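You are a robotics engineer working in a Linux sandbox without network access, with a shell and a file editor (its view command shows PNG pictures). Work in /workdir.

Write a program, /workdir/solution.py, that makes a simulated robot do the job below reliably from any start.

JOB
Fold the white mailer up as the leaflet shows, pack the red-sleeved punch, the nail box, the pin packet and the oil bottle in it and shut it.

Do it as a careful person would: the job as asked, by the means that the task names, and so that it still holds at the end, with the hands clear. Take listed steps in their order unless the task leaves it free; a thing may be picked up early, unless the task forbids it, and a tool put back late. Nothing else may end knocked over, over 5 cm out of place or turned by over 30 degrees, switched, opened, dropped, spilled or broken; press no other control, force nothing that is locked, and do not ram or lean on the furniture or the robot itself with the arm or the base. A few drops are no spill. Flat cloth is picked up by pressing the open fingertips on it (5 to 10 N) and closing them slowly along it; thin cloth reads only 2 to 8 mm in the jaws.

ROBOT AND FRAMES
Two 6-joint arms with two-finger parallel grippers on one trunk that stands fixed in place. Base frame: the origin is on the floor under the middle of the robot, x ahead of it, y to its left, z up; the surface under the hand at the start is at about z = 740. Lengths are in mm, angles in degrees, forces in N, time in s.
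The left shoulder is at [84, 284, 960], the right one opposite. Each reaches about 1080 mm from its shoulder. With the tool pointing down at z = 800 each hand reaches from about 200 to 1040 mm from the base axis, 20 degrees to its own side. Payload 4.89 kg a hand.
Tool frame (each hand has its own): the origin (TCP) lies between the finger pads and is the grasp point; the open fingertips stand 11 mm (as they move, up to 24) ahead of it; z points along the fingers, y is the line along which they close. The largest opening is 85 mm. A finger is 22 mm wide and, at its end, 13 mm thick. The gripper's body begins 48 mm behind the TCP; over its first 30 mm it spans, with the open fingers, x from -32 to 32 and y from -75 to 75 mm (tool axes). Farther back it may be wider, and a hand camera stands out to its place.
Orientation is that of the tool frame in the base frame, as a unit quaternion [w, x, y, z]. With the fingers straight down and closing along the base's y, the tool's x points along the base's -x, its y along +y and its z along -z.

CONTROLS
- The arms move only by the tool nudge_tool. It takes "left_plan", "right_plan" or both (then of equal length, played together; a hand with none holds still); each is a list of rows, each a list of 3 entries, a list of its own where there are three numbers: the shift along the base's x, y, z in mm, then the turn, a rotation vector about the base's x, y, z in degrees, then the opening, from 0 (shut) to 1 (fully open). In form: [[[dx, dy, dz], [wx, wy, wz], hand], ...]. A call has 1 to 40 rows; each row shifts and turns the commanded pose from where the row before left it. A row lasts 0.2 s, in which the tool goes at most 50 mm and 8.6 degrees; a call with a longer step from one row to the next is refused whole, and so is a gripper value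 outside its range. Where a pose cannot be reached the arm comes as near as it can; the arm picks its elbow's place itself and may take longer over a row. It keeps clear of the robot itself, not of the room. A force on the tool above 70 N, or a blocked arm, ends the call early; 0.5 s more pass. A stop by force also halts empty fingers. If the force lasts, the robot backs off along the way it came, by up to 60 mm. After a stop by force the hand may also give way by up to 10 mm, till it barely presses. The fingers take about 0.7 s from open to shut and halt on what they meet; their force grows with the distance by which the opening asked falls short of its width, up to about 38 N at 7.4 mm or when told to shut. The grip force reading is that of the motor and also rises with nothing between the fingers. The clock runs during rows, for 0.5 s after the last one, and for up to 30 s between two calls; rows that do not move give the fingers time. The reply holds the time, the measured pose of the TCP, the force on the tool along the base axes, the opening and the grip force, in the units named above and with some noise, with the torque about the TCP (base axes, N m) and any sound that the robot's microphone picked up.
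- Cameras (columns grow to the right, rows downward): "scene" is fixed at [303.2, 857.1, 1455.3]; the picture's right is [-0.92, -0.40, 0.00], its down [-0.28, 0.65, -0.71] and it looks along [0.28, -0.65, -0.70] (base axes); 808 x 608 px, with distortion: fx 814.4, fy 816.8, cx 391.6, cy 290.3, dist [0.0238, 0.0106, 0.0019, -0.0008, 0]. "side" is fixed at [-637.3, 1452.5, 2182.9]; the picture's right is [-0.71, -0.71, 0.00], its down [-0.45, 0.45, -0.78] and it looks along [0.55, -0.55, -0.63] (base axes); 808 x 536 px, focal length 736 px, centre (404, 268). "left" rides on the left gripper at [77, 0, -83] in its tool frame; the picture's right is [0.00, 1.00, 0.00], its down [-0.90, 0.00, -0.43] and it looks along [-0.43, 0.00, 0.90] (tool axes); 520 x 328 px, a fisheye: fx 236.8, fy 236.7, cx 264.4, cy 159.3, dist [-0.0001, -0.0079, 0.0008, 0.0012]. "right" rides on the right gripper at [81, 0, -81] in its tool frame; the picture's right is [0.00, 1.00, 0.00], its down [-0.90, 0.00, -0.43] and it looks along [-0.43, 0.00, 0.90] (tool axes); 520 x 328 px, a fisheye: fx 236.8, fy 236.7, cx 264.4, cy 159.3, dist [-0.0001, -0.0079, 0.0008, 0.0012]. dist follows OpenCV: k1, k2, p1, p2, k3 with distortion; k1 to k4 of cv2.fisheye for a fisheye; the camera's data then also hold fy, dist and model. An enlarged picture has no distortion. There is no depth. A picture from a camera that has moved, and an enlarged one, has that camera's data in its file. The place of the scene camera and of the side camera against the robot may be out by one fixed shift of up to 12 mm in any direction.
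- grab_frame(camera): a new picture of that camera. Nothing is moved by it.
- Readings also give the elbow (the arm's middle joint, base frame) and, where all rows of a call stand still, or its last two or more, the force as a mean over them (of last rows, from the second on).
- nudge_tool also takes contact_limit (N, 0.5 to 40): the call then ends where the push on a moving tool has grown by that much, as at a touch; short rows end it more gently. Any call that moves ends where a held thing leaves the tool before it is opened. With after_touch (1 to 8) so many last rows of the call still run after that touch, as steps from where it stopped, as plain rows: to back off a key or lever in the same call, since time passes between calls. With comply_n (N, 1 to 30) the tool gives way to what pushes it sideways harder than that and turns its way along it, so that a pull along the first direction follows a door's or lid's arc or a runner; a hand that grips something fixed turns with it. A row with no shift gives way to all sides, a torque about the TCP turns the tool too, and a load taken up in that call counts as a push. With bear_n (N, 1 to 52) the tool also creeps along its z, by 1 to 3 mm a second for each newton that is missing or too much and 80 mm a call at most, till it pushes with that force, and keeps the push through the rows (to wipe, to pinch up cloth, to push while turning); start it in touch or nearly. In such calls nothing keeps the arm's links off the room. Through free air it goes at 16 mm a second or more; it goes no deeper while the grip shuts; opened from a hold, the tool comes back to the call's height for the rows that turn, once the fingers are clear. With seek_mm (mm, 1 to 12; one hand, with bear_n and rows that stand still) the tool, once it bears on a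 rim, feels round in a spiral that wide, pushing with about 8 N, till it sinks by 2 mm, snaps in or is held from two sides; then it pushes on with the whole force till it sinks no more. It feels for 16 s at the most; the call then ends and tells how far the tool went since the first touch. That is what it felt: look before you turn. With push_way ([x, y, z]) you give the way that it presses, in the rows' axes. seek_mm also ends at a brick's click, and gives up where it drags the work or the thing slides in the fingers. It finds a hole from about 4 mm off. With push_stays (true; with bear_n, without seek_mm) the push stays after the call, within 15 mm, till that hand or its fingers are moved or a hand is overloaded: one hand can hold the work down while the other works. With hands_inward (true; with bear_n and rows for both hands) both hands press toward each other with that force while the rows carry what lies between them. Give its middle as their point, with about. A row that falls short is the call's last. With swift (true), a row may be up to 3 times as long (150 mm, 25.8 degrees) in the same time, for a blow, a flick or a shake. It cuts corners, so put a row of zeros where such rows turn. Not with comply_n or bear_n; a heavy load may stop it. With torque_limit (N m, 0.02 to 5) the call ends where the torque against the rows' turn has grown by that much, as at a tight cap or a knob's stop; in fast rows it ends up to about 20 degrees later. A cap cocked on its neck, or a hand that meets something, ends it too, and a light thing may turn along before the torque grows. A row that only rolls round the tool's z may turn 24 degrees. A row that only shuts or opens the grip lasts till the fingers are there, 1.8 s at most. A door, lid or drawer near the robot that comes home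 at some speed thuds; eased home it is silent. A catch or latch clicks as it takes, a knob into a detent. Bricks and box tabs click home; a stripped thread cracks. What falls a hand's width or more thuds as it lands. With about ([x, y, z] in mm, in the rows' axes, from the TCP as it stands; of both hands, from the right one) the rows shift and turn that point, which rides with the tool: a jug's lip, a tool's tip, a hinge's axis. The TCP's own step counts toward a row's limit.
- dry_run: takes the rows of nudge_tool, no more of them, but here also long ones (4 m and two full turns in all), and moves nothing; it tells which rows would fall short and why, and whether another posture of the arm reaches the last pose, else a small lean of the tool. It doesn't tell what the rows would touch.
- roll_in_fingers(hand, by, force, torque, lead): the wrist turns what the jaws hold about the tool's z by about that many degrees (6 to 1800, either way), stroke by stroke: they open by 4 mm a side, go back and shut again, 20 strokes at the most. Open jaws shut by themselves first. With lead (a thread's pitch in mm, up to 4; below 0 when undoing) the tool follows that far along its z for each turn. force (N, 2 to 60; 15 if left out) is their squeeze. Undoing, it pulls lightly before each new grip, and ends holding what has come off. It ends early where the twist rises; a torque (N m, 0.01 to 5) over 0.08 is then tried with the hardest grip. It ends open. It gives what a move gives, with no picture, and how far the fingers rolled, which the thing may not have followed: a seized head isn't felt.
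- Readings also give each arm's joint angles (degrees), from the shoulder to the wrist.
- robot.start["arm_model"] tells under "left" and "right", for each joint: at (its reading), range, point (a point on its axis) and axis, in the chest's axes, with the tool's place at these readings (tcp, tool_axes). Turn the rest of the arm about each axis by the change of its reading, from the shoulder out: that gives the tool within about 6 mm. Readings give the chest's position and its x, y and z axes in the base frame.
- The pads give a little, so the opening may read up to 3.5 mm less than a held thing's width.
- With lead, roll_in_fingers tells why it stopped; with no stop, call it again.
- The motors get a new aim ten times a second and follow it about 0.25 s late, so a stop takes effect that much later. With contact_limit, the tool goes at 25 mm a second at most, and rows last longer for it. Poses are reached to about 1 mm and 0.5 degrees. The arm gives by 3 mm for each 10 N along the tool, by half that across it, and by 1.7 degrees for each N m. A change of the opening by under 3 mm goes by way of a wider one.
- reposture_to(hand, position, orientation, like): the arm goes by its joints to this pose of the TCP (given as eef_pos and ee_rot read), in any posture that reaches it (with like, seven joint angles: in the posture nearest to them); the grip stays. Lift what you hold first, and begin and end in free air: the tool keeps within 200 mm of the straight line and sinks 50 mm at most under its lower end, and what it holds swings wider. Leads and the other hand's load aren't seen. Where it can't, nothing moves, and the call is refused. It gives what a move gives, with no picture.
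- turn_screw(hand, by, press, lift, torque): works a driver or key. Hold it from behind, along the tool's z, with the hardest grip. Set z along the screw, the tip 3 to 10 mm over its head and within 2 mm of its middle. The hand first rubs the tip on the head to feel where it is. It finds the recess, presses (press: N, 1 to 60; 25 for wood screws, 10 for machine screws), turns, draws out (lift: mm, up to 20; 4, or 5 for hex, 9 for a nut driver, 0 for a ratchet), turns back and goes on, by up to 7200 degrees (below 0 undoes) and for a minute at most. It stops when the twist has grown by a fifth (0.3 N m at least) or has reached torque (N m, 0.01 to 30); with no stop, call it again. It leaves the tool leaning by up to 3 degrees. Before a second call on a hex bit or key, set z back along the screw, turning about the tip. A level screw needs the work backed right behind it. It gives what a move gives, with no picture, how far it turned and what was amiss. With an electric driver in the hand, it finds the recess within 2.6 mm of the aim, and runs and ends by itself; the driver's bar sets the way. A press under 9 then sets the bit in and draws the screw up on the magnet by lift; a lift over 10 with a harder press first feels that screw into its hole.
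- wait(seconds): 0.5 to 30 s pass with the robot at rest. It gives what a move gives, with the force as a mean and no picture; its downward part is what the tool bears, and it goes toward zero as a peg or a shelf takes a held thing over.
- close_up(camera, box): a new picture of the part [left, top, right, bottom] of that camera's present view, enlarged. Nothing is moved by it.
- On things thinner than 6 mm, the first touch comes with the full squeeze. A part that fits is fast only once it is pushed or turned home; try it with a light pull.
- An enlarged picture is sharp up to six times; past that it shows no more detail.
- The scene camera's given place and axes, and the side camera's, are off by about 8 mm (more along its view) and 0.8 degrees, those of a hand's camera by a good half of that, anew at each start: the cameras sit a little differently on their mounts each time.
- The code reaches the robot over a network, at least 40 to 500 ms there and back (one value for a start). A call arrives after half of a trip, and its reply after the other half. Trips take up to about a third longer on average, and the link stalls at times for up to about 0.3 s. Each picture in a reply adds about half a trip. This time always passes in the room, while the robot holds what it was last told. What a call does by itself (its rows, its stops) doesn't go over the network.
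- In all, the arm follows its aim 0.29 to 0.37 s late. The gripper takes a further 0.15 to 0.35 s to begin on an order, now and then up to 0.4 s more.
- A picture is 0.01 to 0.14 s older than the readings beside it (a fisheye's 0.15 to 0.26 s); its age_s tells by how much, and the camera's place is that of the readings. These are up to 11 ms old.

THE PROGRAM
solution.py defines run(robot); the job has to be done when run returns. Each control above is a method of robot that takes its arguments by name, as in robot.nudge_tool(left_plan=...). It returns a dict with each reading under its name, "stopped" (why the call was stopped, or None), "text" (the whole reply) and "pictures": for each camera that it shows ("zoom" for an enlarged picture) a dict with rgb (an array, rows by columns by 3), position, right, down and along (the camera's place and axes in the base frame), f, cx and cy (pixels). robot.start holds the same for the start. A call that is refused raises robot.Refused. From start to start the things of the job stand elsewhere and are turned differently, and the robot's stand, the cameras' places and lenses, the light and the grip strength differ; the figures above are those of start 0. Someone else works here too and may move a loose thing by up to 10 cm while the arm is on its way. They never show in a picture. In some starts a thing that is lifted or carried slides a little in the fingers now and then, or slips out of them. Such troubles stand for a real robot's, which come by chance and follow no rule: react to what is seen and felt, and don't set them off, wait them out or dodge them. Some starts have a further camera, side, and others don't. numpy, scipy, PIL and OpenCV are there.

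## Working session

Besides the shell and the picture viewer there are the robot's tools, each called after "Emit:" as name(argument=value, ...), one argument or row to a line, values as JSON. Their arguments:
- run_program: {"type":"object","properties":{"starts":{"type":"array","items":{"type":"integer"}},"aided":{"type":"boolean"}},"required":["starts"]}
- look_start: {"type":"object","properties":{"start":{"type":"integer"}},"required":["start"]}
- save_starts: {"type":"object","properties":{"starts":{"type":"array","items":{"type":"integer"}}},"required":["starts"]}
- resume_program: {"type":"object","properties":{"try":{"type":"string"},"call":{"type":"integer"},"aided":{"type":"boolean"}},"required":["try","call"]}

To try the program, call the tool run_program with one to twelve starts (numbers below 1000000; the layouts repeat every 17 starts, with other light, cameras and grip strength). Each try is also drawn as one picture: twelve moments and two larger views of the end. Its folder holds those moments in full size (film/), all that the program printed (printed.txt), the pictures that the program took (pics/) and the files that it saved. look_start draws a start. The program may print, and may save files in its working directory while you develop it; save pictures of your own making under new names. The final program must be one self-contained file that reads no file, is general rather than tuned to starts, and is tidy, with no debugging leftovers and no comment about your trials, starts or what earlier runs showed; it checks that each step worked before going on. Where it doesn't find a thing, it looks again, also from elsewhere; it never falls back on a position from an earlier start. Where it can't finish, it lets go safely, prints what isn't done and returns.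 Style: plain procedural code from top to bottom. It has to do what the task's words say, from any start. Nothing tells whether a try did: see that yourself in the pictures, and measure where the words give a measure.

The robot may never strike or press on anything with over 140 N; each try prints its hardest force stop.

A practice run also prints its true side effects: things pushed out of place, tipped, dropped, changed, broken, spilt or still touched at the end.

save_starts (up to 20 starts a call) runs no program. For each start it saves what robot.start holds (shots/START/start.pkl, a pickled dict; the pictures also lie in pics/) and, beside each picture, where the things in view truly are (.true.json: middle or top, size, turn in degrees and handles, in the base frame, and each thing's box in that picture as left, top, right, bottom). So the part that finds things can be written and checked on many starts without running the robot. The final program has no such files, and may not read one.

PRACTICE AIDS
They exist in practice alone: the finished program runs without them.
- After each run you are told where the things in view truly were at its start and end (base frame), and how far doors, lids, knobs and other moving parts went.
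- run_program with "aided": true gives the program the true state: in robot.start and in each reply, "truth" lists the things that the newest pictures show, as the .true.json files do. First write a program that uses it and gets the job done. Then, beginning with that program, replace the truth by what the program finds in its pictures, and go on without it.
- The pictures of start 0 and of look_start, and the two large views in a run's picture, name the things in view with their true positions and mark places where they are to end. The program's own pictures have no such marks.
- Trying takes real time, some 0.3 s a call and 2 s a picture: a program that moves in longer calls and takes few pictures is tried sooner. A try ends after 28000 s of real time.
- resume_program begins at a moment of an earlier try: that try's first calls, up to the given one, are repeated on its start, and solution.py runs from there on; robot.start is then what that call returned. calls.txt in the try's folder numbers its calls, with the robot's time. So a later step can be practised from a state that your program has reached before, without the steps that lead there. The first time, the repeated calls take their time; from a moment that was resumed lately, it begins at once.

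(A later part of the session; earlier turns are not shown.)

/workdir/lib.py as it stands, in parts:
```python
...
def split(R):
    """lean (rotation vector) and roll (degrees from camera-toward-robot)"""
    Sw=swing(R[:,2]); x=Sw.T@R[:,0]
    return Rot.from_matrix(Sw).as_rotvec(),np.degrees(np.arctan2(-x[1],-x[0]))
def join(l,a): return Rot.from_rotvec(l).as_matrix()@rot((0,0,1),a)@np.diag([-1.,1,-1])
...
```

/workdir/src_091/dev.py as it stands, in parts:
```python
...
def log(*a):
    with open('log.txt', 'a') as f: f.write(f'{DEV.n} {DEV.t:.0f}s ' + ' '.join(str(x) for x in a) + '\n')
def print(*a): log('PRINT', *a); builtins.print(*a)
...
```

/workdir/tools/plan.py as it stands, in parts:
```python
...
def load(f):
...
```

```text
truly, at the end (base frame, mm): white mailer middle [587.0, -20.0, 741.0], turned -90.0 degrees; red-sleeved punch middle [550.0, -26.0, 759.0], turned -89.0 degrees; white mailer inside top [591.0, -20.0, 743.0], turned -90.0 degrees; nail box middle [604.0, 45.0, 754.0], turned 0.0 degrees; pin packet middle [609.0, -6.0, 752.0], turned 176.0 degrees; oil bottle middle [604.0, -62.0, 752.0], turned 0.0 degrees; white mailer back wall middle [646.0, -21.0, 772.0], turned to 91.3 degrees (shut 90.0, open 0.0); white mailer left back ear middle [620.0, 85.0, 770.0], turned to 89.5 degrees (shut 90.0, open 0.0); white mailer lid middle [588.0, -20.0, 800.0], turned to 91.0 degrees (shut 90.0, open 0.0); white mailer left wall top middle [588.0, 85.0, 802.0], turned to 91.9 degrees (shut 90.0, open 0.0); white mailer left lid wing middle [588.0, 77.0, 778.0], turned to 89.0 degrees (shut 90.0, open 0.0); white mailer left inner wall middle [588.0, 81.0, 772.0], turned to 87.5 degrees (shut 90.0, open 0.0); white mailer left outer wall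 middle [588.0, 88.0, 772.0], turned to 89.5 degrees (shut 90.0, open 0.0); white mailer right wall top middle [587.0, -126.0, 802.0], turned to 90.6 degrees (shut 90.0, open 0.0); leaflet middle [863.0, 330.0, 873.0], turned -88.0 degrees; white mailer right inner wall middle [587.0, -122.0, 772.0], turned to 88.8 degrees (shut 90.0, open 0.0)
truly, parts that move: white mailer right wall top turns from 90 (shut) to 0 (open) degrees: -0.1 at the start, -0.1 to -0.1 on the way, -0.1 at the end; white mailer right outer wall turns from 90 (shut) to 0 (open) degrees: -0 at the start, -0 to -0 on the way, -0 at the end; white mailer right inner wall turns from 90 (shut) to 0 (open) degrees: -0 at the start, -0 to -0 on the way, -0 at the end; white mailer right back ear turns from 90 (shut) to 0 (open) degrees: -0 at the start, -0 to -0 on the way, -0 at the end; white mailer right front ear turns from 90 (shut) to 0 (open) degrees: 0.1 at the start, 0.1 to 0.1 on the way, 0.1 at the end; white mailer right lid wing turns from 90 (shut) to 0 (open) degrees: -0 at the start, -0 to -0 on the way, -0 at the end; white mailer back wall turns from 90 (shut) to 0 (open) degrees: -1.7 at the start, -1.7 to -1.7 on the way, -1.7 at the end; white mailer left front ear turns from 90 (shut) to 0 (open) degrees: 0.3 at the start, 0.3 to 0.3 on the way, 0.3 at the end
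The mailer is folded, packed and shut.

start 882: the program ran to its end; ended at 1143 s after 383 calls; force stops 0; side effects: none; picture: runs/092_start882/film.png
truly, at the start (base frame, mm): white mailer middle [673.0, -43.0, 743.0], turned -116.0 degrees; red-sleeved punch middle [755.0, -332.0, 762.0], turned 172.0 degrees; white mailer inside top [676.0, -45.0, 745.0], turned -116.0 degrees; nail box middle [452.0, 122.0, 751.0], turned -111.0 degrees; pin packet middle [527.0, 29.0, 749.0], turned 101.0 degrees; oil bottle middle [641.0, 225.0, 749.0], turned 2.0 degrees; leaflet middle [861.0, 334.0, 873.0], turned -89.0 degrees; punch rest middle [755.0, -333.0, 745.0], turned 172.0 degrees; white mailer left inner wall middle [764.0, 142.0, 743.0], turned to 0.8 degrees (shut 90.0, open 0.0); white mailer right back ear middle [694.0, -200.0, 745.0], turned to -0.0 degrees (shut 90.0, open 0.0); white mailer right inner wall middle [581.0, -228.0, 743.0], turned to -0.0 degrees (shut 90.0, open 0.0); white mailer left wall top middle [750.0, 112.0, 743.0], turned to -0.0 degrees (shut 90.0, open 0.0); white mailer right lid wing middle [780.0, -229.0, 744.0], turned to -0.0 degrees (shut 90.0, open 0.0); white mailer left front ear middle [652.0, 114.0, 742.0], turned to 0.3 degrees (shut 90.0, open 0.0); white mailer right wall top middle [596.0, -198.0, 743.0], turned to -0.1 degrees (shut 90.0, open 0.0); white mailer left outer wall middle [735.0, 82.0, 743.0], turned to -0.0 degrees (shut 90.0, open 0.0)
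truly, at the end (base frame, mm): white mailer middle [585.0, -20.0, 741.0], turned -92.0 degrees; red-sleeved punch middle [545.0, -24.0, 758.0], turned -92.0 degrees; white mailer inside top [589.0, -20.0, 743.0], turned -92.0 degrees; nail box middle [600.0, 46.0, 754.0], turned -2.0 degrees; pin packet middle [604.0, -6.0, 752.0], turned 174.0 degrees; oil bottle middle [596.0, -62.0, 752.0], turned -1.0 degrees; white mailer back wall middle [643.0, -21.0, 772.0], turned to 91.3 degrees (shut 90.0, open 0.0); white mailer left back ear middle [620.0, 84.0, 770.0], turned to 89.5 degrees (shut 90.0, open 0.0); white mailer lid middle [585.0, -20.0, 800.0], turned to 91.0 degrees (shut 90.0, open 0.0); white mailer left wall top middle [588.0, 86.0, 803.0], turned to 87.4 degrees (shut 90.0, open 0.0); white mailer left lid wing middle [588.0, 78.0, 778.0], turned to 89.0 degrees (shut 90.0, open 0.0); white mailer left inner wall middle [588.0, 82.0, 773.0], turned to 91.9 degrees (shut 90.0, open 0.0); white mailer left outer wall middle [588.0, 89.0, 772.0], turned to 89.5 degrees (shut 90.0, open 0.0); white mailer right back ear middle [613.0, -126.0, 770.0], turned to 89.5 degrees (shut 90.0, open 0.0); white mailer right wall top middle [581.0, -125.0, 803.0], turned to 90.3 degrees (shut 90.0, open 0.0); white mailer right lid wing middle [582.0, -117.0, 778.0], turned to 89.0 degrees (shut 90.0, open 0.0)
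truly, parts that move: white mailer left inner wall turns from 90 (shut) to 0 (open) degrees: 0.8 at the start, 0.8 to 0.8 on the way, 0.8 at the end; white mailer right back ear turns from 90 (shut) to 0 (open) degrees: -0 at the start, -0 to -0 on the way, -0 at the end; white mailer right inner wall turns from 90 (shut) to 0 (open) degrees: -0 at the start, -0 to -0 on the way, -0 at the end; white mailer left wall top turns from 90 (shut) to 0 (open) degrees: -0 at the start, -0 to -0 on the way, -0 at the end; white mailer right lid wing turns from 90 (shut) to 0 (open) degrees: -0 at the start, -0 to -0 on the way, -0 at the end; white mailer left front ear turns from 90 (shut) to 0 (open) degrees: 0.3 at the start, 0.3 to 0.3 on the way, 0.3 at the end; white mailer right wall top turns from 90 (shut) to 0 (open) degrees: -0.1 at the start, -0.1 to -0.1 on the way, -0.1 at the end; white mailer left outer wall turns from 90 (shut) to 0 (open) degrees: -0 at the start, -0 to -0 on the way, -0 at the end
shift_thing: the left hand lost its hold
fetch: the left hand missed the nail box
The mailer is folded, packed and shut.

start 851: the program ran to its end; ended at 930 s after 329 calls; force stops 0; side effects: none; picture: runs/092_start851/film.png
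truly, at the start (base frame, mm): white mailer middle [602.0, 94.0, 746.0], turned -121.0 degrees; red-sleeved punch middle [618.0, -274.0, 762.0], turned -29.0 degrees; white mailer inside top [606.0, 92.0, 748.0], turned -121.0 degrees; nail box middle [431.0, 204.0, 751.0], turned 145.0 degrees; pin packet middle [575.0, 490.0, 749.0], turned -137.0 degrees; oil bottle middle [489.0, 351.0, 749.0], turned 92.0 degrees; white mailer left front ear middle [594.0, 251.0, 742.0], turned to 0.3 degrees (shut 90.0, open 0.0); white mailer right back ear middle [611.0, -64.0, 750.0], turned to -0.0 degrees (shut 90.0, open 0.0); white mailer right wall top middle [514.0, -55.0, 746.0], turned to 0.1 degrees (shut 90.0, open 0.0); white mailer right outer wall middle [531.0, -26.0, 746.0], turned to -0.6 degrees (shut 90.0, open 0.0); white mailer right inner wall middle [497.0, -83.0, 746.0], turned to 0.2 degrees (shut 90.0, open 0.0); white mailer right lid wing middle [694.0, -100.0, 750.0], turned to -0.0 degrees (shut 90.0, open 0.0); white mailer left inner wall middle [708.0, 271.0, 746.0], turned to 1.6 degrees (shut 90.0, open 0.0); white mailer left wall top middle [691.0, 242.0, 745.0], turned to 1.1 degrees (shut 90.0, open 0.0); leaflet middle [780.0, 513.0, 873.0], turned -92.0 degrees; white mailer right front ear middle [459.0, 26.0, 743.0], turned to 0.5 degrees (shut 90.0, open 0.0)
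truly, at the end (base frame, mm): white mailer middle [591.0, 32.0, 741.0], turned -91.0 degrees; red-sleeved punch middle [553.0, 34.0, 759.0], turned 91.0 degrees; white mailer inside top [595.0, 32.0, 743.0], turned -91.0 degrees; nail box middle [605.0, 98.0, 754.0], turned 179.0 degrees; pin packet middle [612.0, 38.0, 752.0], turned 179.0 degrees; oil bottle middle [609.0, -13.0, 752.0], turned 2.0 degrees; white mailer left wall top middle [592.0, 138.0, 802.0], turned to 91.6 degrees (shut 90.0, open 0.0); white mailer left back ear middle [624.0, 137.0, 770.0], turned to 89.5 degrees (shut 90.0, open 0.0); white mailer left lid wing middle [592.0, 130.0, 778.0], turned to 89.0 degrees (shut 90.0, open 0.0); white mailer left outer wall middle [592.0, 141.0, 772.0], turned to 89.5 degrees (shut 90.0, open 0.0); white mailer left inner wall middle [592.0, 134.0, 772.0], turned to 87.7 degrees (shut 90.0, open 0.0); white mailer back wall middle [649.0, 32.0, 772.0], turned to 91.3 degrees (shut 90.0, open 0.0); white mailer left front ear middle [557.0, 138.0, 773.0], turned to 89.5 degrees (shut 90.0, open 0.0); white mailer lid middle [591.0, 32.0, 800.0], turned to 91.0 degrees (shut 90.0, open 0.0); white mailer tuck flap middle [534.0, 33.0, 771.0], turned to 88.4 degrees (shut 90.0, open 0.0); white mailer front wall middle [529.0, 33.0, 772.0], turned to 85.3 degrees (shut 90.0, open 0.0)
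truly, parts that move: white mailer left front ear turns from 90 (shut) to 0 (open) degrees: 0.3 at the start, 0.3 to 0.3 on the way, 0.3 at the end; white mailer right back ear turns from 90 (shut) to 0 (open) degrees: -0 at the start, -0 to -0 on the way, -0 at the end; white mailer right wall top turns from 90 (shut) to 0 (open) degrees: 0.1 at the start, 0.1 to 0.1 on the way, 0.1 at the end; white mailer right outer wall turns from 90 (shut) to 0 (open) degrees: -0.6 at the start, -0.6 to -0.6 on the way, -0.6 at the end; white mailer right inner wall turns from 90 (shut) to 0 (open) degrees: 0.2 at the start, 0.2 to 0.2 on the way, 0.2 at the end; white mailer right lid wing turns from 90 (shut) to 0 (open) degrees: -0 at the start, -0 to -0 on the way, -0 at the end; white mailer left inner wall turns from 90 (shut) to 0 (open) degrees: 1.6 at the start, 1.6 to 1.6 on the way, 1.6 at the end; white mailer left wall top turns from 90 (shut) to 0 (open) degrees: 1.1 at the start, 1.1 to 1.1 on the way, 1.1 at the end
shift_thing: the left hand missed the nail box
The mailer is folded, packed and shut.

start 868: the program ran to its end; ended at 1033 s after 365 calls; force stops 0; side effects: none; picture: runs/092_start868/film.png
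truly, at the start (base frame, mm): white mailer middle [602.0, 94.0, 746.0], turned -121.0 degrees; red-sleeved punch middle [618.0, -274.0, 762.0], turned -29.0 degrees; white mailer inside top [606.0, 92.0, 748.0], turned -121.0 degrees; nail box middle [431.0, 204.0, 751.0], turned 145.0 degrees; pin packet middle [575.0, 490.0, 749.0], turned -137.0 degrees; oil bottle middle [489.0, 351.0, 749.0], turned 92.0 degrees; leaflet middle [780.0, 513.0, 873.0], turned -92.0 degrees; white mailer left front ear middle [594.0, 251.0, 742.0], turned to 0.3 degrees (shut 90.0, open 0.0); white mailer left inner wall middle [708.0, 271.0, 746.0], turned to 1.6 degrees (shut 90.0, open 0.0); white mailer left wall top middle [691.0, 242.0, 745.0], turned to 1.0 degrees (shut 90.0, open 0.0); white mailer left outer wall middle [674.0, 213.0, 746.0], turned to -0.8 degrees (shut 90.0, open 0.0); white mailer right back ear middle [611.0, -64.0, 750.0], turned to -0.0 degrees (shut 90.0, open 0.0); white mailer right lid wing middle [694.0, -100.0, 750.0], turned to -0.0 degrees (shut 90.0, open 0.0); punch rest middle [619.0, -273.0, 745.0], turned -29.0 degrees; white mailer right inner wall middle [497.0, -83.0, 745.0], turned to 0.3 degrees (shut 90.0, open 0.0); white mailer right wall top middle [514.0, -55.0, 746.0], turned to 0.2 degrees (shut 90.0, open 0.0)
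truly, at the end (base frame, mm): white mailer middle [582.0, 26.0, 741.0], turned -91.0 degrees; red-sleeved punch middle [546.0, 27.0, 759.0], turned 88.0 degrees; white mailer inside top [586.0, 26.0, 743.0], turned -91.0 degrees; nail box middle [600.0, 92.0, 754.0], turned 178.0 degrees; pin packet middle [605.0, 41.0, 752.0], turned 175.0 degrees; oil bottle middle [597.0, -14.0, 752.0], turned -1.0 degrees; white mailer left wall top middle [583.0, 131.0, 803.0], turned to 89.0 degrees (shut 90.0, open 0.0); white mailer left back ear middle [616.0, 131.0, 770.0], turned to 89.5 degrees (shut 90.0, open 0.0); white mailer left lid wing middle [584.0, 124.0, 778.0], turned to 89.0 degrees (shut 90.0, open 0.0); white mailer left outer wall middle [583.0, 135.0, 772.0], turned to 89.5 degrees (shut 90.0, open 0.0); white mailer left inner wall middle [583.0, 128.0, 773.0], turned to 90.4 degrees (shut 90.0, open 0.0); white mailer back wall middle [640.0, 25.0, 772.0], turned to 91.3 degrees (shut 90.0, open 0.0); white mailer left front ear middle [548.0, 132.0, 773.0], turned to 89.5 degrees (shut 90.0, open 0.0); white mailer lid middle [582.0, 26.0, 800.0], turned to 91.0 degrees (shut 90.0, open 0.0); white mailer tuck flap middle [525.0, 27.0, 771.0], turned to 88.4 degrees (shut 90.0, open 0.0); white mailer front wall middle [520.0, 27.0, 772.0], turned to 85.3 degrees (shut 90.0, open 0.0)
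truly, parts that move: white mailer left front ear turns from 90 (shut) to 0 (open) degrees: 0.3 at the start, 0.3 to 0.3 on the way, 0.3 at the end; white mailer left inner wall turns from 90 (shut) to 0 (open) degrees: 1.6 at the start, 1.6 to 1.6 on the way, 1.6 at the end; white mailer left wall top turns from 90 (shut) to 0 (open) degrees: 1 at the start, 1 to 1 on the way, 1 at the end; white mailer left outer wall turns from 90 (shut) to 0 (open) degrees: -0.8 at the start, -0.8 to -0.8 on the way, -0.8 at the end; white mailer right back ear turns from 90 (shut) to 0 (open) degrees: -0 at the start, -0 to -0 on the way, -0 at the end; white mailer right lid wing turns from 90 (shut) to 0 (open) degrees: -0 at the start, -0 to -0 on the way, -0 at the end; white mailer right inner wall turns from 90 (shut) to 0 (open) degrees: 0.3 at the start, 0.3 to 0.3 on the way, 0.3 at the end; white mailer right wall top turns from 90 (shut) to 0 (open) degrees: 0.2 at the start, 0.2 to 0.2 on the way, 0.2 at the end
fetch: the left hand missed the nail box
The mailer is folded, packed and shut.

start 857: the program ran to its end; ended at 1028 s after 360 calls; force stops 0; side effects: none; picture: runs/092_start857/film.png
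truly, at the start (base frame, mm): white mailer middle [716.0, -136.0, 750.0], turned -27.0 degrees; red-sleeved punch middle [681.0, -409.0, 762.0], turned -45.0 degrees; white mailer inside top [717.0, -132.0, 751.0], turned -27.0 degrees; nail box middle [522.0, 158.0, 751.0], turned 0.0 degrees; pin packet middle [633.0, 157.0, 749.0], turned -138.0 degrees; oil bottle middle [448.0, 82.0, 749.0], turned 87.0 degrees; punch rest middle [682.0, -408.0, 745.0], turned -45.0 degrees; white mailer front wall middle [676.0, -216.0, 750.0], turned to 0.0 degrees (shut 90.0, open 0.0); white mailer right front ear middle [793.0, -273.0, 759.0], turned to -0.0 degrees (shut 90.0, open 0.0); white mailer left lid wing middle [689.0, 77.0, 742.0], turned to 3.6 degrees (shut 90.0, open 0.0); white mailer left front ear middle [559.0, -156.0, 742.0], turned to 2.7 degrees (shut 90.0, open 0.0); white mailer left back ear middle [638.0, 2.0, 742.0], turned to 3.2 degrees (shut 90.0, open 0.0); white mailer right outer wall middle [840.0, -198.0, 758.0], turned to -1.3 degrees (shut 90.0, open 0.0); leaflet middle [861.0, 359.0, 873.0], turned -89.0 degrees; white mailer tuck flap middle [833.0, 98.0, 749.0], turned to 2.7 degrees (shut 90.0, open 0.0); white mailer right wall top middle [870.0, -213.0, 760.0], turned to -0.0 degrees (shut 90.0, open 0.0)
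truly, at the end (base frame, mm): white mailer middle [593.0, 30.0, 741.0], turned -91.0 degrees; red-sleeved punch middle [554.0, 31.0, 758.0], turned 89.0 degrees; white mailer inside top [597.0, 30.0, 743.0], turned -91.0 degrees; nail box middle [610.0, 93.0, 754.0], turned -2.0 degrees; pin packet middle [614.0, 35.0, 752.0], turned 179.0 degrees; oil bottle middle [611.0, 102.0, 781.0], turned 6.0 degrees; white mailer back wall middle [651.0, 29.0, 772.0], turned to 91.3 degrees (shut 90.0, open 0.0); white mailer lid middle [593.0, 30.0, 800.0], turned to 91.0 degrees (shut 90.0, open 0.0); white mailer left back ear middle [627.0, 135.0, 770.0], turned to 89.5 degrees (shut 90.0, open 0.0); white mailer left wall top middle [595.0, 135.0, 802.0], turned to 93.6 degrees (shut 90.0, open 0.0); white mailer right back ear middle [623.0, -76.0, 770.0], turned to 89.5 degrees (shut 90.0, open 0.0); white mailer right wall top middle [591.0, -75.0, 802.0], turned to 93.7 degrees (shut 90.0, open 0.0); white mailer left lid wing middle [595.0, 127.0, 778.0], turned to 89.0 degrees (shut 90.0, open 0.0); white mailer left inner wall middle [595.0, 131.0, 772.0], turned to 85.7 degrees (shut 90.0, open 0.0); white mailer left outer wall middle [595.0, 139.0, 772.0], turned to 89.6 degrees (shut 90.0, open 0.0); white mailer right lid wing middle [591.0, -67.0, 778.0], turned to 89.0 degrees (shut 90.0, open 0.0)
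truly, parts that move: white mailer front wall turns from 90 (shut) to 0 (open) degrees: 0 at the start, 0 to 0 on the way, 0 at the end; white mailer right front ear turns from 90 (shut) to 0 (open) degrees: -0 at the start, -0 to -0 on the way, -0 at the end; white mailer left lid wing turns from 90 (shut) to 0 (open) degrees: 3.6 at the start, 3.6 to 3.6 on the way, 3.6 at the end; white mailer left front ear turns from 90 (shut) to 0 (open) degrees: 2.7 at the start, 2.7 to 2.7 on the way, 2.7 at the end; white mailer left back ear turns from 90 (shut) to 0 (open) degrees: 3.2 at the start, 3.2 to 3.2 on the way, 3.2 at the end; white mailer right outer wall turns from 90 (shut) to 0 (open) degrees: -1.3 at the start, -1.3 to -1.3 on the way, -1.3 at the end; white mailer tuck flap turns from 90 (shut) to 0 (open) degrees: 2.7 at the start, 2.7 to 2.7 on the way, 2.7 at the end; white mailer right wall top turns from 90 (shut) to 0 (open) degrees: -0 at the start, -0 to -0 on the way, -0 at the end
shift_thing: the left hand lost its hold
fetch: the left hand lost its hold
fetch: the left hand lost its hold
fetch: the left hand lost its hold
The mailer is folded, packed and shut.

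start 874: the program ran to its end; ended at 335 s after 138 calls; force stops 0; side effects: none; picture: runs/092_start874/film.png
truly, at the start (base frame, mm): white mailer middle [716.0, -136.0, 750.0], turned -27.0 degrees; red-sleeved punch middle [681.0, -409.0, 762.0], turned -45.0 degrees; white mailer inside top [718.0, -133.0, 751.0], turned -27.0 degrees; nail box middle [522.0, 158.0, 751.0], turned 0.0 degrees; pin packet middle [633.0, 157.0, 749.0], turned -138.0 degrees; oil bottle middle [448.0, 82.0, 749.0], turned 87.0 degrees; punch rest middle [682.0, -408.0, 745.0], turned -45.0 degrees; white mailer front wall middle [676.0, -216.0, 750.0], turned to 0.0 degrees (shut 90.0, open 0.0); white mailer right front ear middle [793.0, -274.0, 759.0], turned to -0.0 degrees (shut 90.0, open 0.0); white mailer left lid wing middle [690.0, 77.0, 742.0], turned to 3.5 degrees (shut 90.0, open 0.0); white mailer left front ear middle [559.0, -156.0, 742.0], turned to 2.8 degrees (shut 90.0, open 0.0); white mailer left back ear middle [639.0, 1.0, 742.0], turned to 3.1 degrees (shut 90.0, open 0.0); white mailer left inner wall middle [532.0, -44.0, 742.0], turned to 0.3 degrees (shut 90.0, open 0.0); white mailer right outer wall middle [840.0, -199.0, 758.0], turned to -1.3 degrees (shut 90.0, open 0.0); white mailer right wall top middle [870.0, -214.0, 760.0], turned to -0.0 degrees (shut 90.0, open 0.0); white mailer left wall top middle [562.0, -59.0, 742.0], turned to 0.4 degrees (shut 90.0, open 0.0)
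truly, at the end (base frame, mm): white mailer middle [582.0, -20.0, 742.0], turned -88.0 degrees; red-sleeved punch middle [681.0, -409.0, 762.0], turned -45.0 degrees; white mailer inside top [586.0, -20.0, 743.0], turned -88.0 degrees; nail box middle [475.0, 330.0, 751.0], turned 59.0 degrees; pin packet middle [683.0, 241.0, 749.0], turned 120.0 degrees; oil bottle middle [640.0, 322.0, 749.0], turned -90.0 degrees; white mailer left inner wall middle [574.0, 186.0, 744.0], turned to 1.0 degrees (shut 90.0, open 0.0); white mailer right inner wall middle [590.0, -226.0, 742.0], turned to 0.0 degrees (shut 90.0, open 0.0); white mailer right wall top middle [589.0, -193.0, 742.0], turned to 0.1 degrees (shut 90.0, open 0.0); white mailer left wall top middle [576.0, 153.0, 742.0], turned to 1.0 degrees (shut 90.0, open 0.0); white mailer right outer wall middle [588.0, -159.0, 742.0], turned to 0.3 degrees (shut 90.0, open 0.0); white mailer left outer wall middle [577.0, 119.0, 742.0], turned to 0.6 degrees (shut 90.0, open 0.0); white mailer left back ear middle [665.0, 115.0, 742.0], turned to 1.1 degrees (shut 90.0, open 0.0); white mailer right front ear middle [499.0, -154.0, 742.0], turned to 0.1 degrees (shut 90.0, open 0.0); white mailer right back ear middle [676.0, -147.0, 742.0], turned to 0.0 degrees (shut 90.0, open 0.0); white mailer left front ear middle [489.0, 108.0, 742.0], turned to 1.1 degrees (shut 90.0, open 0.0)
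truly, parts that move: white mailer front wall turns from 90 (shut) to 0 (open) degrees: 0 at the start, 0 to 0 on the way, 0 at the end; white mailer right front ear turns from 90 (shut) to 0 (open) degrees: -0 at the start, -0 to -0 on the way, -0 at the end; white mailer left lid wing turns from 90 (shut) to 0 (open) degrees: 3.5 at the start, 3.5 to 3.5 on the way, 3.5 at the end; white mailer left front ear turns from 90 (shut) to 0 (open) degrees: 2.8 at the start, 2.8 to 2.8 on the way, 2.8 at the end; white mailer left back ear turns from 90 (shut) to 0 (open) degrees: 3.1 at the start, 3.1 to 3.1 on the way, 3.1 at the end; white mailer left inner wall turns from 90 (shut) to 0 (open) degrees: 0.3 at the start, 0.3 to 0.3 on the way, 0.3 at the end; white mailer right outer wall turns from 90 (shut) to 0 (open) degrees: -1.3 at the start, -1.3 to -1.3 on the way, -1.3 at the end; white mailer right wall top turns from 90 (shut) to 0 (open) degrees: -0 at the start, -0 to -0 on the way, -0 at the end
start_walls: the left hand lost its hold
start_walls: the left hand lost its hold
start_walls: the left hand lost its hold
start_walls: the left hand lost its hold
Stopped because not folded far enough: front, back. Not done: folding the mailer, packing the punch, packing the nail box, packing the pin packet, packing the oil bottle, shutting the lid.

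start 858: the program ran to its end; ended at 952 s after 307 calls; force stops 0; side effects: none; picture: runs/092_start858/film.png
truly, at the start (base frame, mm): white mailer middle [770.0, -105.0, 742.0], turned -43.0 degrees; red-sleeved punch middle [691.0, -367.0, 762.0], turned -76.0 degrees; white mailer inside top [773.0, -102.0, 743.0], turned -43.0 degrees; nail box middle [575.0, 330.0, 751.0], turned 53.0 degrees; pin packet middle [575.0, 185.0, 749.0], turned 125.0 degrees; oil bottle middle [680.0, 142.0, 749.0], turned -89.0 degrees; white mailer front wall middle [709.0, -170.0, 742.0], turned to 0.0 degrees (shut 90.0, open 0.0); white mailer left front ear middle [614.0, -79.0, 742.0], turned to -0.0 degrees (shut 90.0, open 0.0); punch rest middle [692.0, -367.0, 745.0], turned -76.0 degrees; white mailer right front ear middle [805.0, -259.0, 742.0], turned to 0.0 degrees (shut 90.0, open 0.0); white mailer left outer wall middle [669.0, -10.0, 742.0], turned to -0.0 degrees (shut 90.0, open 0.0); white mailer left inner wall middle [620.0, 36.0, 742.0], turned to -0.0 degrees (shut 90.0, open 0.0); white mailer left wall top middle [644.0, 14.0, 742.0], turned to -0.0 degrees (shut 90.0, open 0.0); white mailer left back ear middle [735.0, 49.0, 743.0], turned to 0.0 degrees (shut 90.0, open 0.0); white mailer right outer wall middle [871.0, -201.0, 742.0], turned to 0.0 degrees (shut 90.0, open 0.0); white mailer left lid wing middle [806.0, 107.0, 744.0], turned to 0.0 degrees (shut 90.0, open 0.0)
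truly, at the end (base frame, mm): white mailer middle [590.0, -10.0, 741.0], turned -91.0 degrees; red-sleeved punch middle [551.0, -9.0, 758.0], turned 89.0 degrees; white mailer inside top [594.0, -10.0, 743.0], turned -91.0 degrees; nail box middle [603.0, 52.0, 754.0], turned -1.0 degrees; pin packet middle [610.0, 2.0, 752.0], turned 172.0 degrees; oil bottle middle [603.0, -51.0, 752.0], turned -1.0 degrees; white mailer right wall top middle [589.0, -116.0, 802.0], turned to 90.8 degrees (shut 90.0, open 0.0); white mailer left wall top middle [591.0, 95.0, 803.0], turned to 87.9 degrees (shut 90.0, open 0.0); white mailer right front ear middle [553.0, -115.0, 773.0], turned to 89.5 degrees (shut 90.0, open 0.0); white mailer left front ear middle [556.0, 95.0, 773.0], turned to 89.5 degrees (shut 90.0, open 0.0); white mailer right lid wing middle [589.0, -108.0, 778.0], turned to 89.0 degrees (shut 90.0, open 0.0); white mailer left lid wing middle [591.0, 87.0, 778.0], turned to 89.0 degrees (shut 90.0, open 0.0); white mailer right outer wall middle [589.0, -119.0, 772.0], turned to 89.5 degrees (shut 90.0, open 0.0); white mailer left outer wall middle [591.0, 98.0, 772.0], turned to 89.5 degrees (shut 90.0, open 0.0); white mailer right inner wall middle [589.0, -112.0, 772.0], turned to 88.6 degrees (shut 90.0, open 0.0); white mailer left inner wall middle [591.0, 91.0, 773.0], turned to 91.4 degrees (shut 90.0, open 0.0)
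truly, parts that move: white mailer front wall turns from 90 (shut) to 0 (open) degrees: 0 at the start, 0 to 0 on the way, 0 at the end; white mailer left front ear turns from 90 (shut) to 0 (open) degrees: -0 at the start, -0 to -0 on the way, -0 at the end; white mailer right front ear turns from 90 (shut) to 0 (open) degrees: 0 at the start, 0 to 0 on the way, 0 at the end; white mailer left outer wall turns from 90 (shut) to 0 (open) degrees: -0 at the start, -0 to -0 on the way, -0 at the end; white mailer left inner wall turns from 90 (shut) to 0 (open) degrees: -0 at the start, -0 to -0 on the way, -0 at the end; white mailer left wall top turns from 90 (shut) to 0 (open) degrees: -0 at the start, -0 to -0 on the way, -0 at the end; white mailer left back ear turns from 90 (shut) to 0 (open) degrees: 0 at the start, 0 to 0 on the way, 0 at the end; white mailer right outer wall turns from 90 (shut) to 0 (open) degrees: 0 at the start, 0 to 0 on the way, 0 at the end
The mailer is folded, packed and shut.
```

```bash
cd /workdir; cat runs/092_start911/log.txt | cut -c1-200 | head -20; echo; grep -n "start_walls\|withdraw" runs/092_start874/trace.txt | cut -c1-200 | head -40; grep "look at" runs/092_start874/log.txt | cut -c1-150
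```

```text
0 0s find at 647,-19 -44.1 err 0.0,-4.8,1.3 -0.1  [0.99 2.5]
0 0s leaflet 735,215 -2.3 pinched 0 true 210,-96 90
45 88s calibrate at 555,8 -20.2 err 5.5,-3.5,-0.5 -0.2  [0.82 0.5] [0.85 0.5] [0.85 0.7] [0.86 0.7] [0.64 0.6] [0.66 0.6] [0.75 0.7] [0.75 0.7] [0.61 0.6] [0.61 0.6]
47 88s PRINT Stopped because the blank was not seen clearly. Not done: folding the mailer, packing the punch, packing the nail box, packing the pin packet, packing the oil bottle, shutting the lid.

60:95 start_walls:832 |L 110,-0,50 w26.0 F1,-1,-1 |r 192,6,294 w85.2 F1,-0,0 M1,1,2 y-90 t0 
61:98 withdraw:310 |L 110,-0,51 w26.0 F0,1,0 |r 192,6,294 w85.2 F0,1,-0 M1,1,2 y-90 t0 
62:99 withdraw:310 |L 71,-1,148 w36.1 F1,1,0 |r 192,6,294 w85.2 F-0,-1,0 M1,1,2 y-90 t0 
68:107 start_walls:832 |L 107,3,51 w25.8 F-0,-1,-1 |r 191,3,295 w85.2 F-0,0,-0 M-1,1,2 y-90 t0 
69:109 withdraw:310 |L 107,3,51 w25.8 F1,1,-0 |r 191,3,295 w85.2 F1,-0,1 M-1,1,2 y-90 t0 
70:110 withdraw:310 |L 71,1,148 w35.8 F0,-0,-0 |r 191,3,295 w85.2 F1,1,0 M-1,1,2 y-90 t0 
76:118 start_walls:832 |L 107,-1,52 w36.9 F0,-1,-1 |r 190,2,294 w85.2 F-0,-1,-0 M-1,0,47 y-90 t0 
77:119 start_walls:833 |l 107,-1,52 w36.9 F-0,1,-2 |R 84,-117,10 w0.0 F1,-0,0 M-1,0,47 y-90 t0 
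78:120 start_walls:834 |L 108,-0,15 w26.2 F0,0,-0 |r 85,-117,10 w0.0 F-0,-0,0 M-0,11,2 y-88 t0 
79:122 withdraw:310 |L 73,3,111 w35.8 F0,-1,0 |r 85,-117,10 w0.0 F-1,-0,1 M-0,11,2 y-88 t0 
80:123 withdraw:310 |l 73,3,111 w35.8 F-0,0,1 |R 87,-146,111 w9.9 F0,0,0 M-0,11,2 y-88 t0 
86:131 start_walls:832 |L 109,0,53 w26.1 F-0,-1,1 |r 191,-15,293 w85.2 F0,-0,-0 M1,-2,2 y-88 t0 
87:133 withdraw:310 |L 109,1,53 w26.1 F0,1,-1 |r 191,-15,293 w85.2 F-0,-1,-0 M1,-2,2 y-88 t0 
88:134 withdraw:310 |L 72,-0,148 w36.0 F-0,-0,-0 |r 191,-15,293 w85.2 F0,0,-0 M1,-2,2 y-88 t0 
79 182s look at 677,-171 -19.2 err -0.1,0.1,-0.2 -0.2  [1.00 0.7]
90 220s look at 569,-20 -90.0 err 0.8,-0.8,-0.2 -0.0  [1.00 0.6]
102 245s look at 570,-21 -89.7 err -0.2,0.5,0.0 0.3 fr=1/0 ba=-0/-0 [1.00 0.6]
113 269s look at 572,-19 -89.6 err -0.5,0.6,-0.1 0.4 fr=0/0 ba=-0/-0 [1.00 0.6]
126 308s look at 584,-19 -87.9 err -0.3,0.6,-0.1 0.1 fr=-0/0 ba=-0/0 [1.00 0.6]
137 334s look at 582,-20 -87.7 err -0.1,0.1,0.1 0.3 fr=0/0 ba=1/-0 [1.00 0.6]
```

```bash
cd /workdir; ./tr 092_start874 80 135 170 | grep -v withdraw; echo; for d in runs/092* runs/090*; do echo $(basename $d) $(grep -E "bear:[0-9]+<pinch_slots" $d/trace.txt | sed -E 's/.*\|[LR] ([-0-9,]+) (w[0-9.]+) F([-0-9,]+).*/\1 \2/' | tr '\n' ' '); done
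```

```text
80 park:298 |L -454,554,309 w85.2 F1,0,-1 M0,0,2 y-19 t0 
81 pinch_slots:809 |R 111,-1,33 w47.7 F0,-1,0 M0,0,2 y-19 t0 
82 press_at:275 |R 110,0,15 w47.7 F-1,0,0 M0,0,2 y-19 t0 
83 bear:270 |R 109,0,7 w47.7 F-1,-1,4 M0,0,1 y-19 t0 
84 bear:270 |R 111,0,9 w36.8 F-1,-1,4 M1,-1,1 y-19 t0 
85 move_blank:1492 |R 110,-2,38 w36.8 F0,-1,-2 M0,0,33 y-90 t1 
86 move_blank:1492 |R 108,-1,11 w36.8 F0,1,-1 M-1,0,6 y-90 t1 
87 let_go:294 |R 106,-2,72 w47.6 F0,1,-0 M-1,0,2 y-90 t0 
91 pinch_slots:809 |L 111,0,30 w48.5 F0,0,-0 M-1,1,2 y-90 t0 
92 press_at:275 |L 111,1,15 w48.5 F0,0,0 M-1,1,2 y-90 t0 
93 bear:270 |L 109,0,8 w48.7 F-2,-1,5 M-1,1,1 y-90 t0 
94 bear:270 |L 111,1,8 w36.7 F0,0,4 M1,1,1 y-90 t0 
95 start_walls:832 |L 110,0,50 w26.0 F1,-1,-1 M1,1,2 y-90 t0 
103 pinch_slots:809 |L 109,0,32 w47.9 F1,0,0 M0,0,2 y-90 t0 
104 press_at:275 |L 111,0,15 w47.9 F1,0,0 M0,0,2 y-90 t0 
105 bear:270 |L 111,1,8 w47.9 F0,0,5 M0,0,1 y-90 t0 
106 bear:270 |L 113,-1,8 w36.8 F-2,0,5 M3,1,2 y-90 t0 
107 start_walls:832 |L 107,3,51 w25.8 F0,-1,-1 M-1,1,2 y-90 t0 
114 pinch_slots:809 |L 111,0,31 w48.1 F0,0,1 M1,-1,2 y-90 t0 
115 press_at:275 |L 113,-1,13 w48.1 F0,0,1 M1,-1,2 y-90 t0 
116 bear:270 |L 111,-1,9 w48.4 F-1,1,3 M1,-1,2 y-90 t0 
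117 bear:270 |L 112,-1,7 w36.9 F-1,0,7 M3,-1,2 y-89 t0 
118 start_walls:832 |L 107,-1,52 w36.9 F0,-1,-1 M-1,0,47 y-90 t0 
119 start_walls:833 |l 107,-1,52 w36.9 F0,1,-2 |R 84,-117,10 w0.0 F1,0,0 M-1,0,47 y-90 t0 
120 start_walls:834 |L 108,0,15 w26.2 F0,0,-0 |r 85,-117,10 w0.0 F0,0,0 M0,11,2 y-88 t0 
127 pinch_slots:809 |L 111,0,32 w48.7 F-1,0,-0 M0,-1,2 y-88 t0 
128 press_at:275 |L 112,0,16 w48.7 F-1,-1,-1 M0,-1,2 y-88 t0 
129 bear:270 |L 112,1,9 w48.7 F-1,0,6 M0,-1,1 y-88 t0 
130 bear:270 |L 113,1,8 w36.8 F-2,1,6 M3,1,2 y-88 t0 
131 start_walls:832 |L 109,0,53 w26.1 F0,-1,1 M1,-2,2 y-88 t0 

092_start851
092_start857
092_start858
092_start860
092_start865
092_start868
092_start874
092_start877
092_start882
092_start894
092_start911
092_start928
090_start51
090_start52
090_start53
090_start54
090_start55
090_start56
090_start57
090_start58
090_start59
090_start60
090_start62
090_start63
```

```bash
cd /workdir; cat > tools/pinch.py <<'E'
import glob,re,sys
tot=0;bad=0
for d in sorted(sum((glob.glob(f'runs/{p}*') for p in sys.argv[1:]),[])):
    try: L=open(d+'/trace.txt').read().split('\n')
    except: continue
    out=[]
    for i,l in enumerate(L):
        if re.match(r'\d+ pinch_slots',l) and i+5<len(L):
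            a,b=L[i+2],L[i+3]
            h=re.search(r'\|([LR]) ',l)[1]
            g=lambda s:re.search(r'\|'+h+r' ([-0-9,]+) w([0-9.]+) F([-0-9,]+)',s,re.I)
            M=lambda s:re.search(r' M([-0-9]+),([-0-9]+)',s)
            ws=[]
            for k in L[i+4:i+14]:
                if 'let_go' in k or 'withdraw' in k or not k: break
                ws.append(float(g(k)[2]))
            lost=next((j for j,w in enumerate(ws) if w<33),None); tot+=1; bad+=lost is not None
            try: out.append(f"{h}{L[i+4].split()[1][:2]} u{int(g(b)[1].split(',')[0])-int(M(b)[1])} d{int(M(b)[1])-int(M(l)[1])} w{g(b)[2]}"+(f' LOST@{lost}' if lost is not None else ''))
            except Exception as e: pass
    slips=len(re.findall(r'(fetch|shift_thing).*lost its hold',open(d+'/log.txt').read()))
    if any('LOST' in o for o in out) or slips: print(d[5:],'slips',slips,' | '.join(out))
print(tot,bad)
E
python3 tools/pinch.py 07[1-4] 088 090 092; grep -h "held thing\|thud" runs/092_start874/log.txt | cut -c1-200;  grep -h "held thing\|thud" runs/092_start857/log.txt | cut -c1-200
```

```text
072_start26 slips 1 Lmo u111 d2 w36.7 | Lst u110 d4 w36.7
072_start29 slips 1 Rmo u109 d2 w36.9 | Lst u109 d3 w36.7
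072_start33 slips 1 Lmo u110 d1 w36.9 | Lst u110 d2 w36.8
090_start58 slips 1 Rmo u109 d1 w36.9 | Rmo u109 d1 w36.9 | Lst u111 d3 w36.7
090_start59 slips 2 Rmo u110 d2 w36.7 | Rmo u109 d2 w37.0 | Lst u110 d-2 w37.0
092_start857 slips 4 Rmo u111 d0 w36.8 | Rmo u109 d3 w36.8 | Lst u109 d2 w36.7
092_start874 slips 0 Rmo u111 d0 w36.9 | Rmo u110 d1 w36.8 | Lst u110 d2 w36.7 LOST@0 | Lst u110 d3 w36.8 LOST@0 | Lst u109 d2 w36.9 LOST@2 | Lst u110 d3 w36.8 LOST@0
092_start882 slips 1 Rbe u95 d-1 w36.9 | Lmo u110 d2 w36.5 | Lst u111 d5 w37.0
129 4
98 236s    * withdraw:310 row 1 (left hand): the held thing left the tool; the commanded pose i
109 261s    * withdraw:310 row 1 (left hand): the held thing left the tool; the commanded pose i
120 296s    * start_walls:834 row 11 (left hand): the held thing left the tool; the commanded pose 
133 325s    * withdraw:310 row 1 (left hand): the held thing left the tool; the commanded pose i
76 179s    * carry_thing:1104 row 9 (left hand): the held thing left the tool; the commanded pose i
285 824s    * carry_thing:1104 row 10 (left hand): the held thing left the tool; the commanded pose 
298 850s    * carry_thing:1104 row 9 (left hand): the held thing left the tool; the commanded pose i
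326 918s    * put_in:1141 row 9 (left hand): the held thing left the tool; the commanded pose i
```

```bash
cd /workdir; cat tools/res.py; sed -n 86,96p runs/092_start874/calls.txt; grep -c . runs/092_start874/calls.txt; python3 - <<'E'
import pickle
with open('/workdir/runs/092_start874/states.pkl','rb') as f:
    try:
        while True: print(pickle.load(f)[0],end=' ')
    except EOFError: pass
E
```

```text
"""res.py RUN CALL 'code' -> e/opt.py that resumes with the state kept last at or before CALL+8"""
import sys,glob,pickle,base64,zlib
run,call,code=sys.argv[1],int(sys.argv[2]),sys.argv[3]
S=[]
with open(glob.glob(f'runs/{run}*/states.pkl')[0],'rb') as f:
    while True:
        try: S.append(pickle.load(f))
        except EOFError: break
n,b=[s for s in S if s[0]<=call+8][-1]; print('state of call',n,[s[0] for s in S])
open('e/opt.py','w').write(f"def real_run(robot):\n    first, second, third = restore(robot, {base64.b85encode(b)!r}, {call})\n"+''.join('    '+l+'\n' for l in code.split('\n')))
86 211.7 s nudge_tool
87 214.5 s nudge_tool
88 219.7 s nudge_tool
89 219.7 s grab_frame
90 219.8 s grab_frame
91 224.6 s nudge_tool
92 226.0 s nudge_tool
93 227.9 s nudge_tool
94 233.7 s nudge_tool
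95 235.2 s nudge_tool
96 235.3 s grab_frame
138
79 90 102 113 126 137 
```

```bash
cd /workdir; python3 tools/res.py 092_start874 88 'DEV.shots = False
for k in range(20):
    var = k % 4
    hand = "right" if var == 3 else "left"
    if var in (0, 3): park(HANDS[hand == "left"])
    t = true_box(); set_frame(t.origin, heading(t.axes[:, 0])); work_on(-1 if var == 3 else 1)
    try:
        pinch_slots(hand); g = now.reply[hand + "_grasp_force"]; w = width(hand); now.held.clear()
        o = 0 if var == 2 else 26
        if var == 1: move({hand: [at_slots(8, rows=4), at_slots(45, rows=8)]})
        else: move({hand: [at_slots(45, o, rows=4)]})
        m = DEV.T["white mailer"]; r1 = (width(hand), m["centre"][2], m["tilt"])
        move({hand: [stay(10)]}); m = DEV.T["white mailer"]
        log("TEST", var, "grip", g, w, "->", r1, (width(hand), m["centre"][2], m["tilt"]), now.reply[hand + "_grasp_force"])
        move({hand: [at_slots(12, o, rows=4), at_slots(5, o, rows=2)]}); let_go(hand, 48, 60)
    except Trouble as e: log("TEST", var, e); withdraw()'; ./mk2 src/dev.py e/opt.py
```

```text
state of call 90 [79, 90, 102, 113, 126, 137]
1924 solution.py
```

Emit:
resume_program(
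  try="092_start874",
  call=88,
  aided=true,
)

```text
start 874: the program ran to its end; ended at 712 s after 173 calls; force stops 0; side effects: none; picture: runs/093_start874/film.png
truly, at the start (base frame, mm): white mailer middle [716.0, -136.0, 750.0], turned -27.0 degrees; red-sleeved punch middle [681.0, -409.0, 762.0], turned -45.0 degrees; white mailer inside top [718.0, -133.0, 751.0], turned -27.0 degrees; nail box middle [522.0, 158.0, 751.0], turned 0.0 degrees; pin packet middle [633.0, 157.0, 749.0], turned -138.0 degrees; oil bottle middle [448.0, 82.0, 749.0], turned 87.0 degrees; punch rest middle [682.0, -408.0, 745.0], turned -45.0 degrees; white mailer front wall middle [676.0, -216.0, 750.0], turned to 0.0 degrees (shut 90.0, open 0.0); white mailer right front ear middle [793.0, -274.0, 759.0], turned to -0.0 degrees (shut 90.0, open 0.0); white mailer left lid wing middle [690.0, 77.0, 742.0], turned to 3.5 degrees (shut 90.0, open 0.0); white mailer left front ear middle [559.0, -156.0, 742.0], turned to 2.8 degrees (shut 90.0, open 0.0); white mailer left back ear middle [639.0, 1.0, 742.0], turned to 3.1 degrees (shut 90.0, open 0.0); white mailer left inner wall middle [532.0, -44.0, 742.0], turned to 0.3 degrees (shut 90.0, open 0.0); white mailer right outer wall middle [840.0, -199.0, 758.0], turned to -1.3 degrees (shut 90.0, open 0.0); white mailer right wall top middle [870.0, -214.0, 760.0], turned to -0.0 degrees (shut 90.0, open 0.0); white mailer left wall top middle [562.0, -59.0, 742.0], turned to 0.4 degrees (shut 90.0, open 0.0)
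truly, at the end (base frame, mm): white mailer middle [571.0, 3.0, 742.0], turned -90.0 degrees; red-sleeved punch middle [681.0, -409.0, 762.0], turned -45.0 degrees; white mailer inside top [575.0, 3.0, 743.0], turned -90.0 degrees; nail box middle [475.0, 331.0, 751.0], turned 60.0 degrees; pin packet middle [683.0, 241.0, 749.0], turned 120.0 degrees; oil bottle middle [640.0, 321.0, 749.0], turned -90.0 degrees; white mailer left outer wall middle [571.0, 142.0, 742.0], turned to -0.1 degrees (shut 90.0, open 0.0); white mailer left wall top middle [571.0, 175.0, 742.0], turned to 0.0 degrees (shut 90.0, open 0.0); white mailer left back ear middle [659.0, 134.0, 742.0], turned to 0.3 degrees (shut 90.0, open 0.0); white mailer left front ear middle [483.0, 134.0, 742.0], turned to 0.6 degrees (shut 90.0, open 0.0); white mailer left inner wall middle [571.0, 209.0, 742.0], turned to 0.1 degrees (shut 90.0, open 0.0); white mailer back wall middle [661.0, 3.0, 742.0], turned to -0.1 degrees (shut 90.0, open 0.0); white mailer front wall middle [482.0, 3.0, 742.0], turned to 0.1 degrees (shut 90.0, open 0.0); white mailer left lid wing middle [749.0, 122.0, 742.0], turned to 0.6 degrees (shut 90.0, open 0.0); white mailer lid middle [749.0, 3.0, 742.0], turned to 0.3 degrees (shut 90.0, open 0.0); white mailer right outer wall middle [571.0, -136.0, 742.0], turned to 0.2 degrees (shut 90.0, open 0.0)
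truly, parts that move: white mailer front wall turns from 90 (shut) to 0 (open) degrees: 0 at the start, 0 to 0 on the way, 0 at the end; white mailer right front ear turns from 90 (shut) to 0 (open) degrees: -0 at the start, -0 to -0 on the way, -0 at the end; white mailer left lid wing turns from 90 (shut) to 0 (open) degrees: 3.5 at the start, 3.5 to 3.5 on the way, 3.5 at the end; white mailer left front ear turns from 90 (shut) to 0 (open) degrees: 2.8 at the start, 2.8 to 2.8 on the way, 2.8 at the end; white mailer left back ear turns from 90 (shut) to 0 (open) degrees: 3.1 at the start, 3.1 to 3.1 on the way, 3.1 at the end; white mailer left inner wall turns from 90 (shut) to 0 (open) degrees: 0.3 at the start, 0.3 to 0.3 on the way, 0.3 at the end; white mailer right outer wall turns from 90 (shut) to 0 (open) degrees: -1.3 at the start, -1.3 to -1.3 on the way, -1.3 at the end; white mailer right wall top turns from 90 (shut) to 0 (open) degrees: -0 at the start, -0 to -0 on the way, -0 at the end
```

```bash
cd /workdir; grep -E "TEST|\*" runs/093*/log.txt | cut -c1-170
```

```text
95 237s    * real_run:1921<run:1903 row 1 (left hand): the held thing left the tool; the commanded pose i
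96 239s TEST 0 grip 28.2 37.0 -> (26.1, 741.0, 0) (26.1, 741.0, 0) 0.2
104 266s TEST 1 grip 28.5 36.8 -> (36.8, 777.0, 4) (36.8, 777.0, 4) 27.7
112 286s TEST 2 grip 27.9 36.9 -> (36.9, 789.0, 1) (36.9, 789.0, 1) 28.4
121 312s TEST 3 grip 27.5 37.0 -> (37.0, 787.0, 1) (37.0, 787.0, 1) 28.8
130 342s TEST 0 grip 28.6 36.9 -> (36.9, 786.0, 1) (36.9, 786.0, 1) 28.5
138 363s TEST 1 grip 27.9 37.0 -> (37.0, 786.0, 1) (37.0, 786.0, 0) 27.9
146 383s TEST 2 grip 27.7 37.0 -> (37.0, 787.0, 1) (37.0, 787.0, 1) 28.1
155 410s TEST 3 grip 27.9 37.0 -> (37.0, 787.0, 1) (37.0, 787.0, 1) 28.4
164 438s TEST 0 grip 28.1 36.7 -> (36.7, 786.0, 1) (36.7, 786.0, 0) 28.1
172 460s TEST 1 grip 28.8 37.1 -> (37.1, 787.0, 1) (37.1, 787.0, 1) 28.3
180 480s TEST 2 grip 28.1 37.1 -> (37.1, 784.0, 0) (37.1, 784.0, 0) 28.0
189 507s TEST 3 grip 27.3 36.7 -> (36.7, 787.0, 1) (36.7, 787.0, 1) 27.8
198 534s TEST 0 grip 28.3 37.0 -> (37.0, 787.0, 0) (37.0, 787.0, 0) 28.2
206 555s TEST 1 grip 27.7 36.8 -> (36.8, 785.0, 1) (36.8, 785.0, 1) 27.9
214 574s TEST 2 grip 28.0 36.9 -> (36.9, 787.0, 0) (36.9, 787.0, 0) 28.1
223 604s    * real_run:1921<run:1903 row 2 (right hand): the held thing left the tool; the commanded pose 
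224 606s TEST 3 grip 28.1 37.0 -> (26.3, 742.0, 0) (25.9, 742.0, 0) 0.0
233 632s    * real_run:1921<run:1903 row 3 (left hand): the held thing left the tool; the commanded pose i
234 635s TEST 0 grip 28.3 37.0 -> (36.3, 742.0, 0) (26.0, 742.0, 0) 0.1
242 656s TEST 1 grip 28.2 37.0 -> (37.0, 786.0, 1) (37.0, 787.0, 1) 27.6
250 675s TEST 2 grip 28.2 36.6 -> (36.6, 786.0, 1) (36.6, 786.0, 0) 27.8
259 708s TEST 3 grip 28.5 36.7 -> (36.7, 787.0, 1) (36.7, 787.0, 1) 28.3
```

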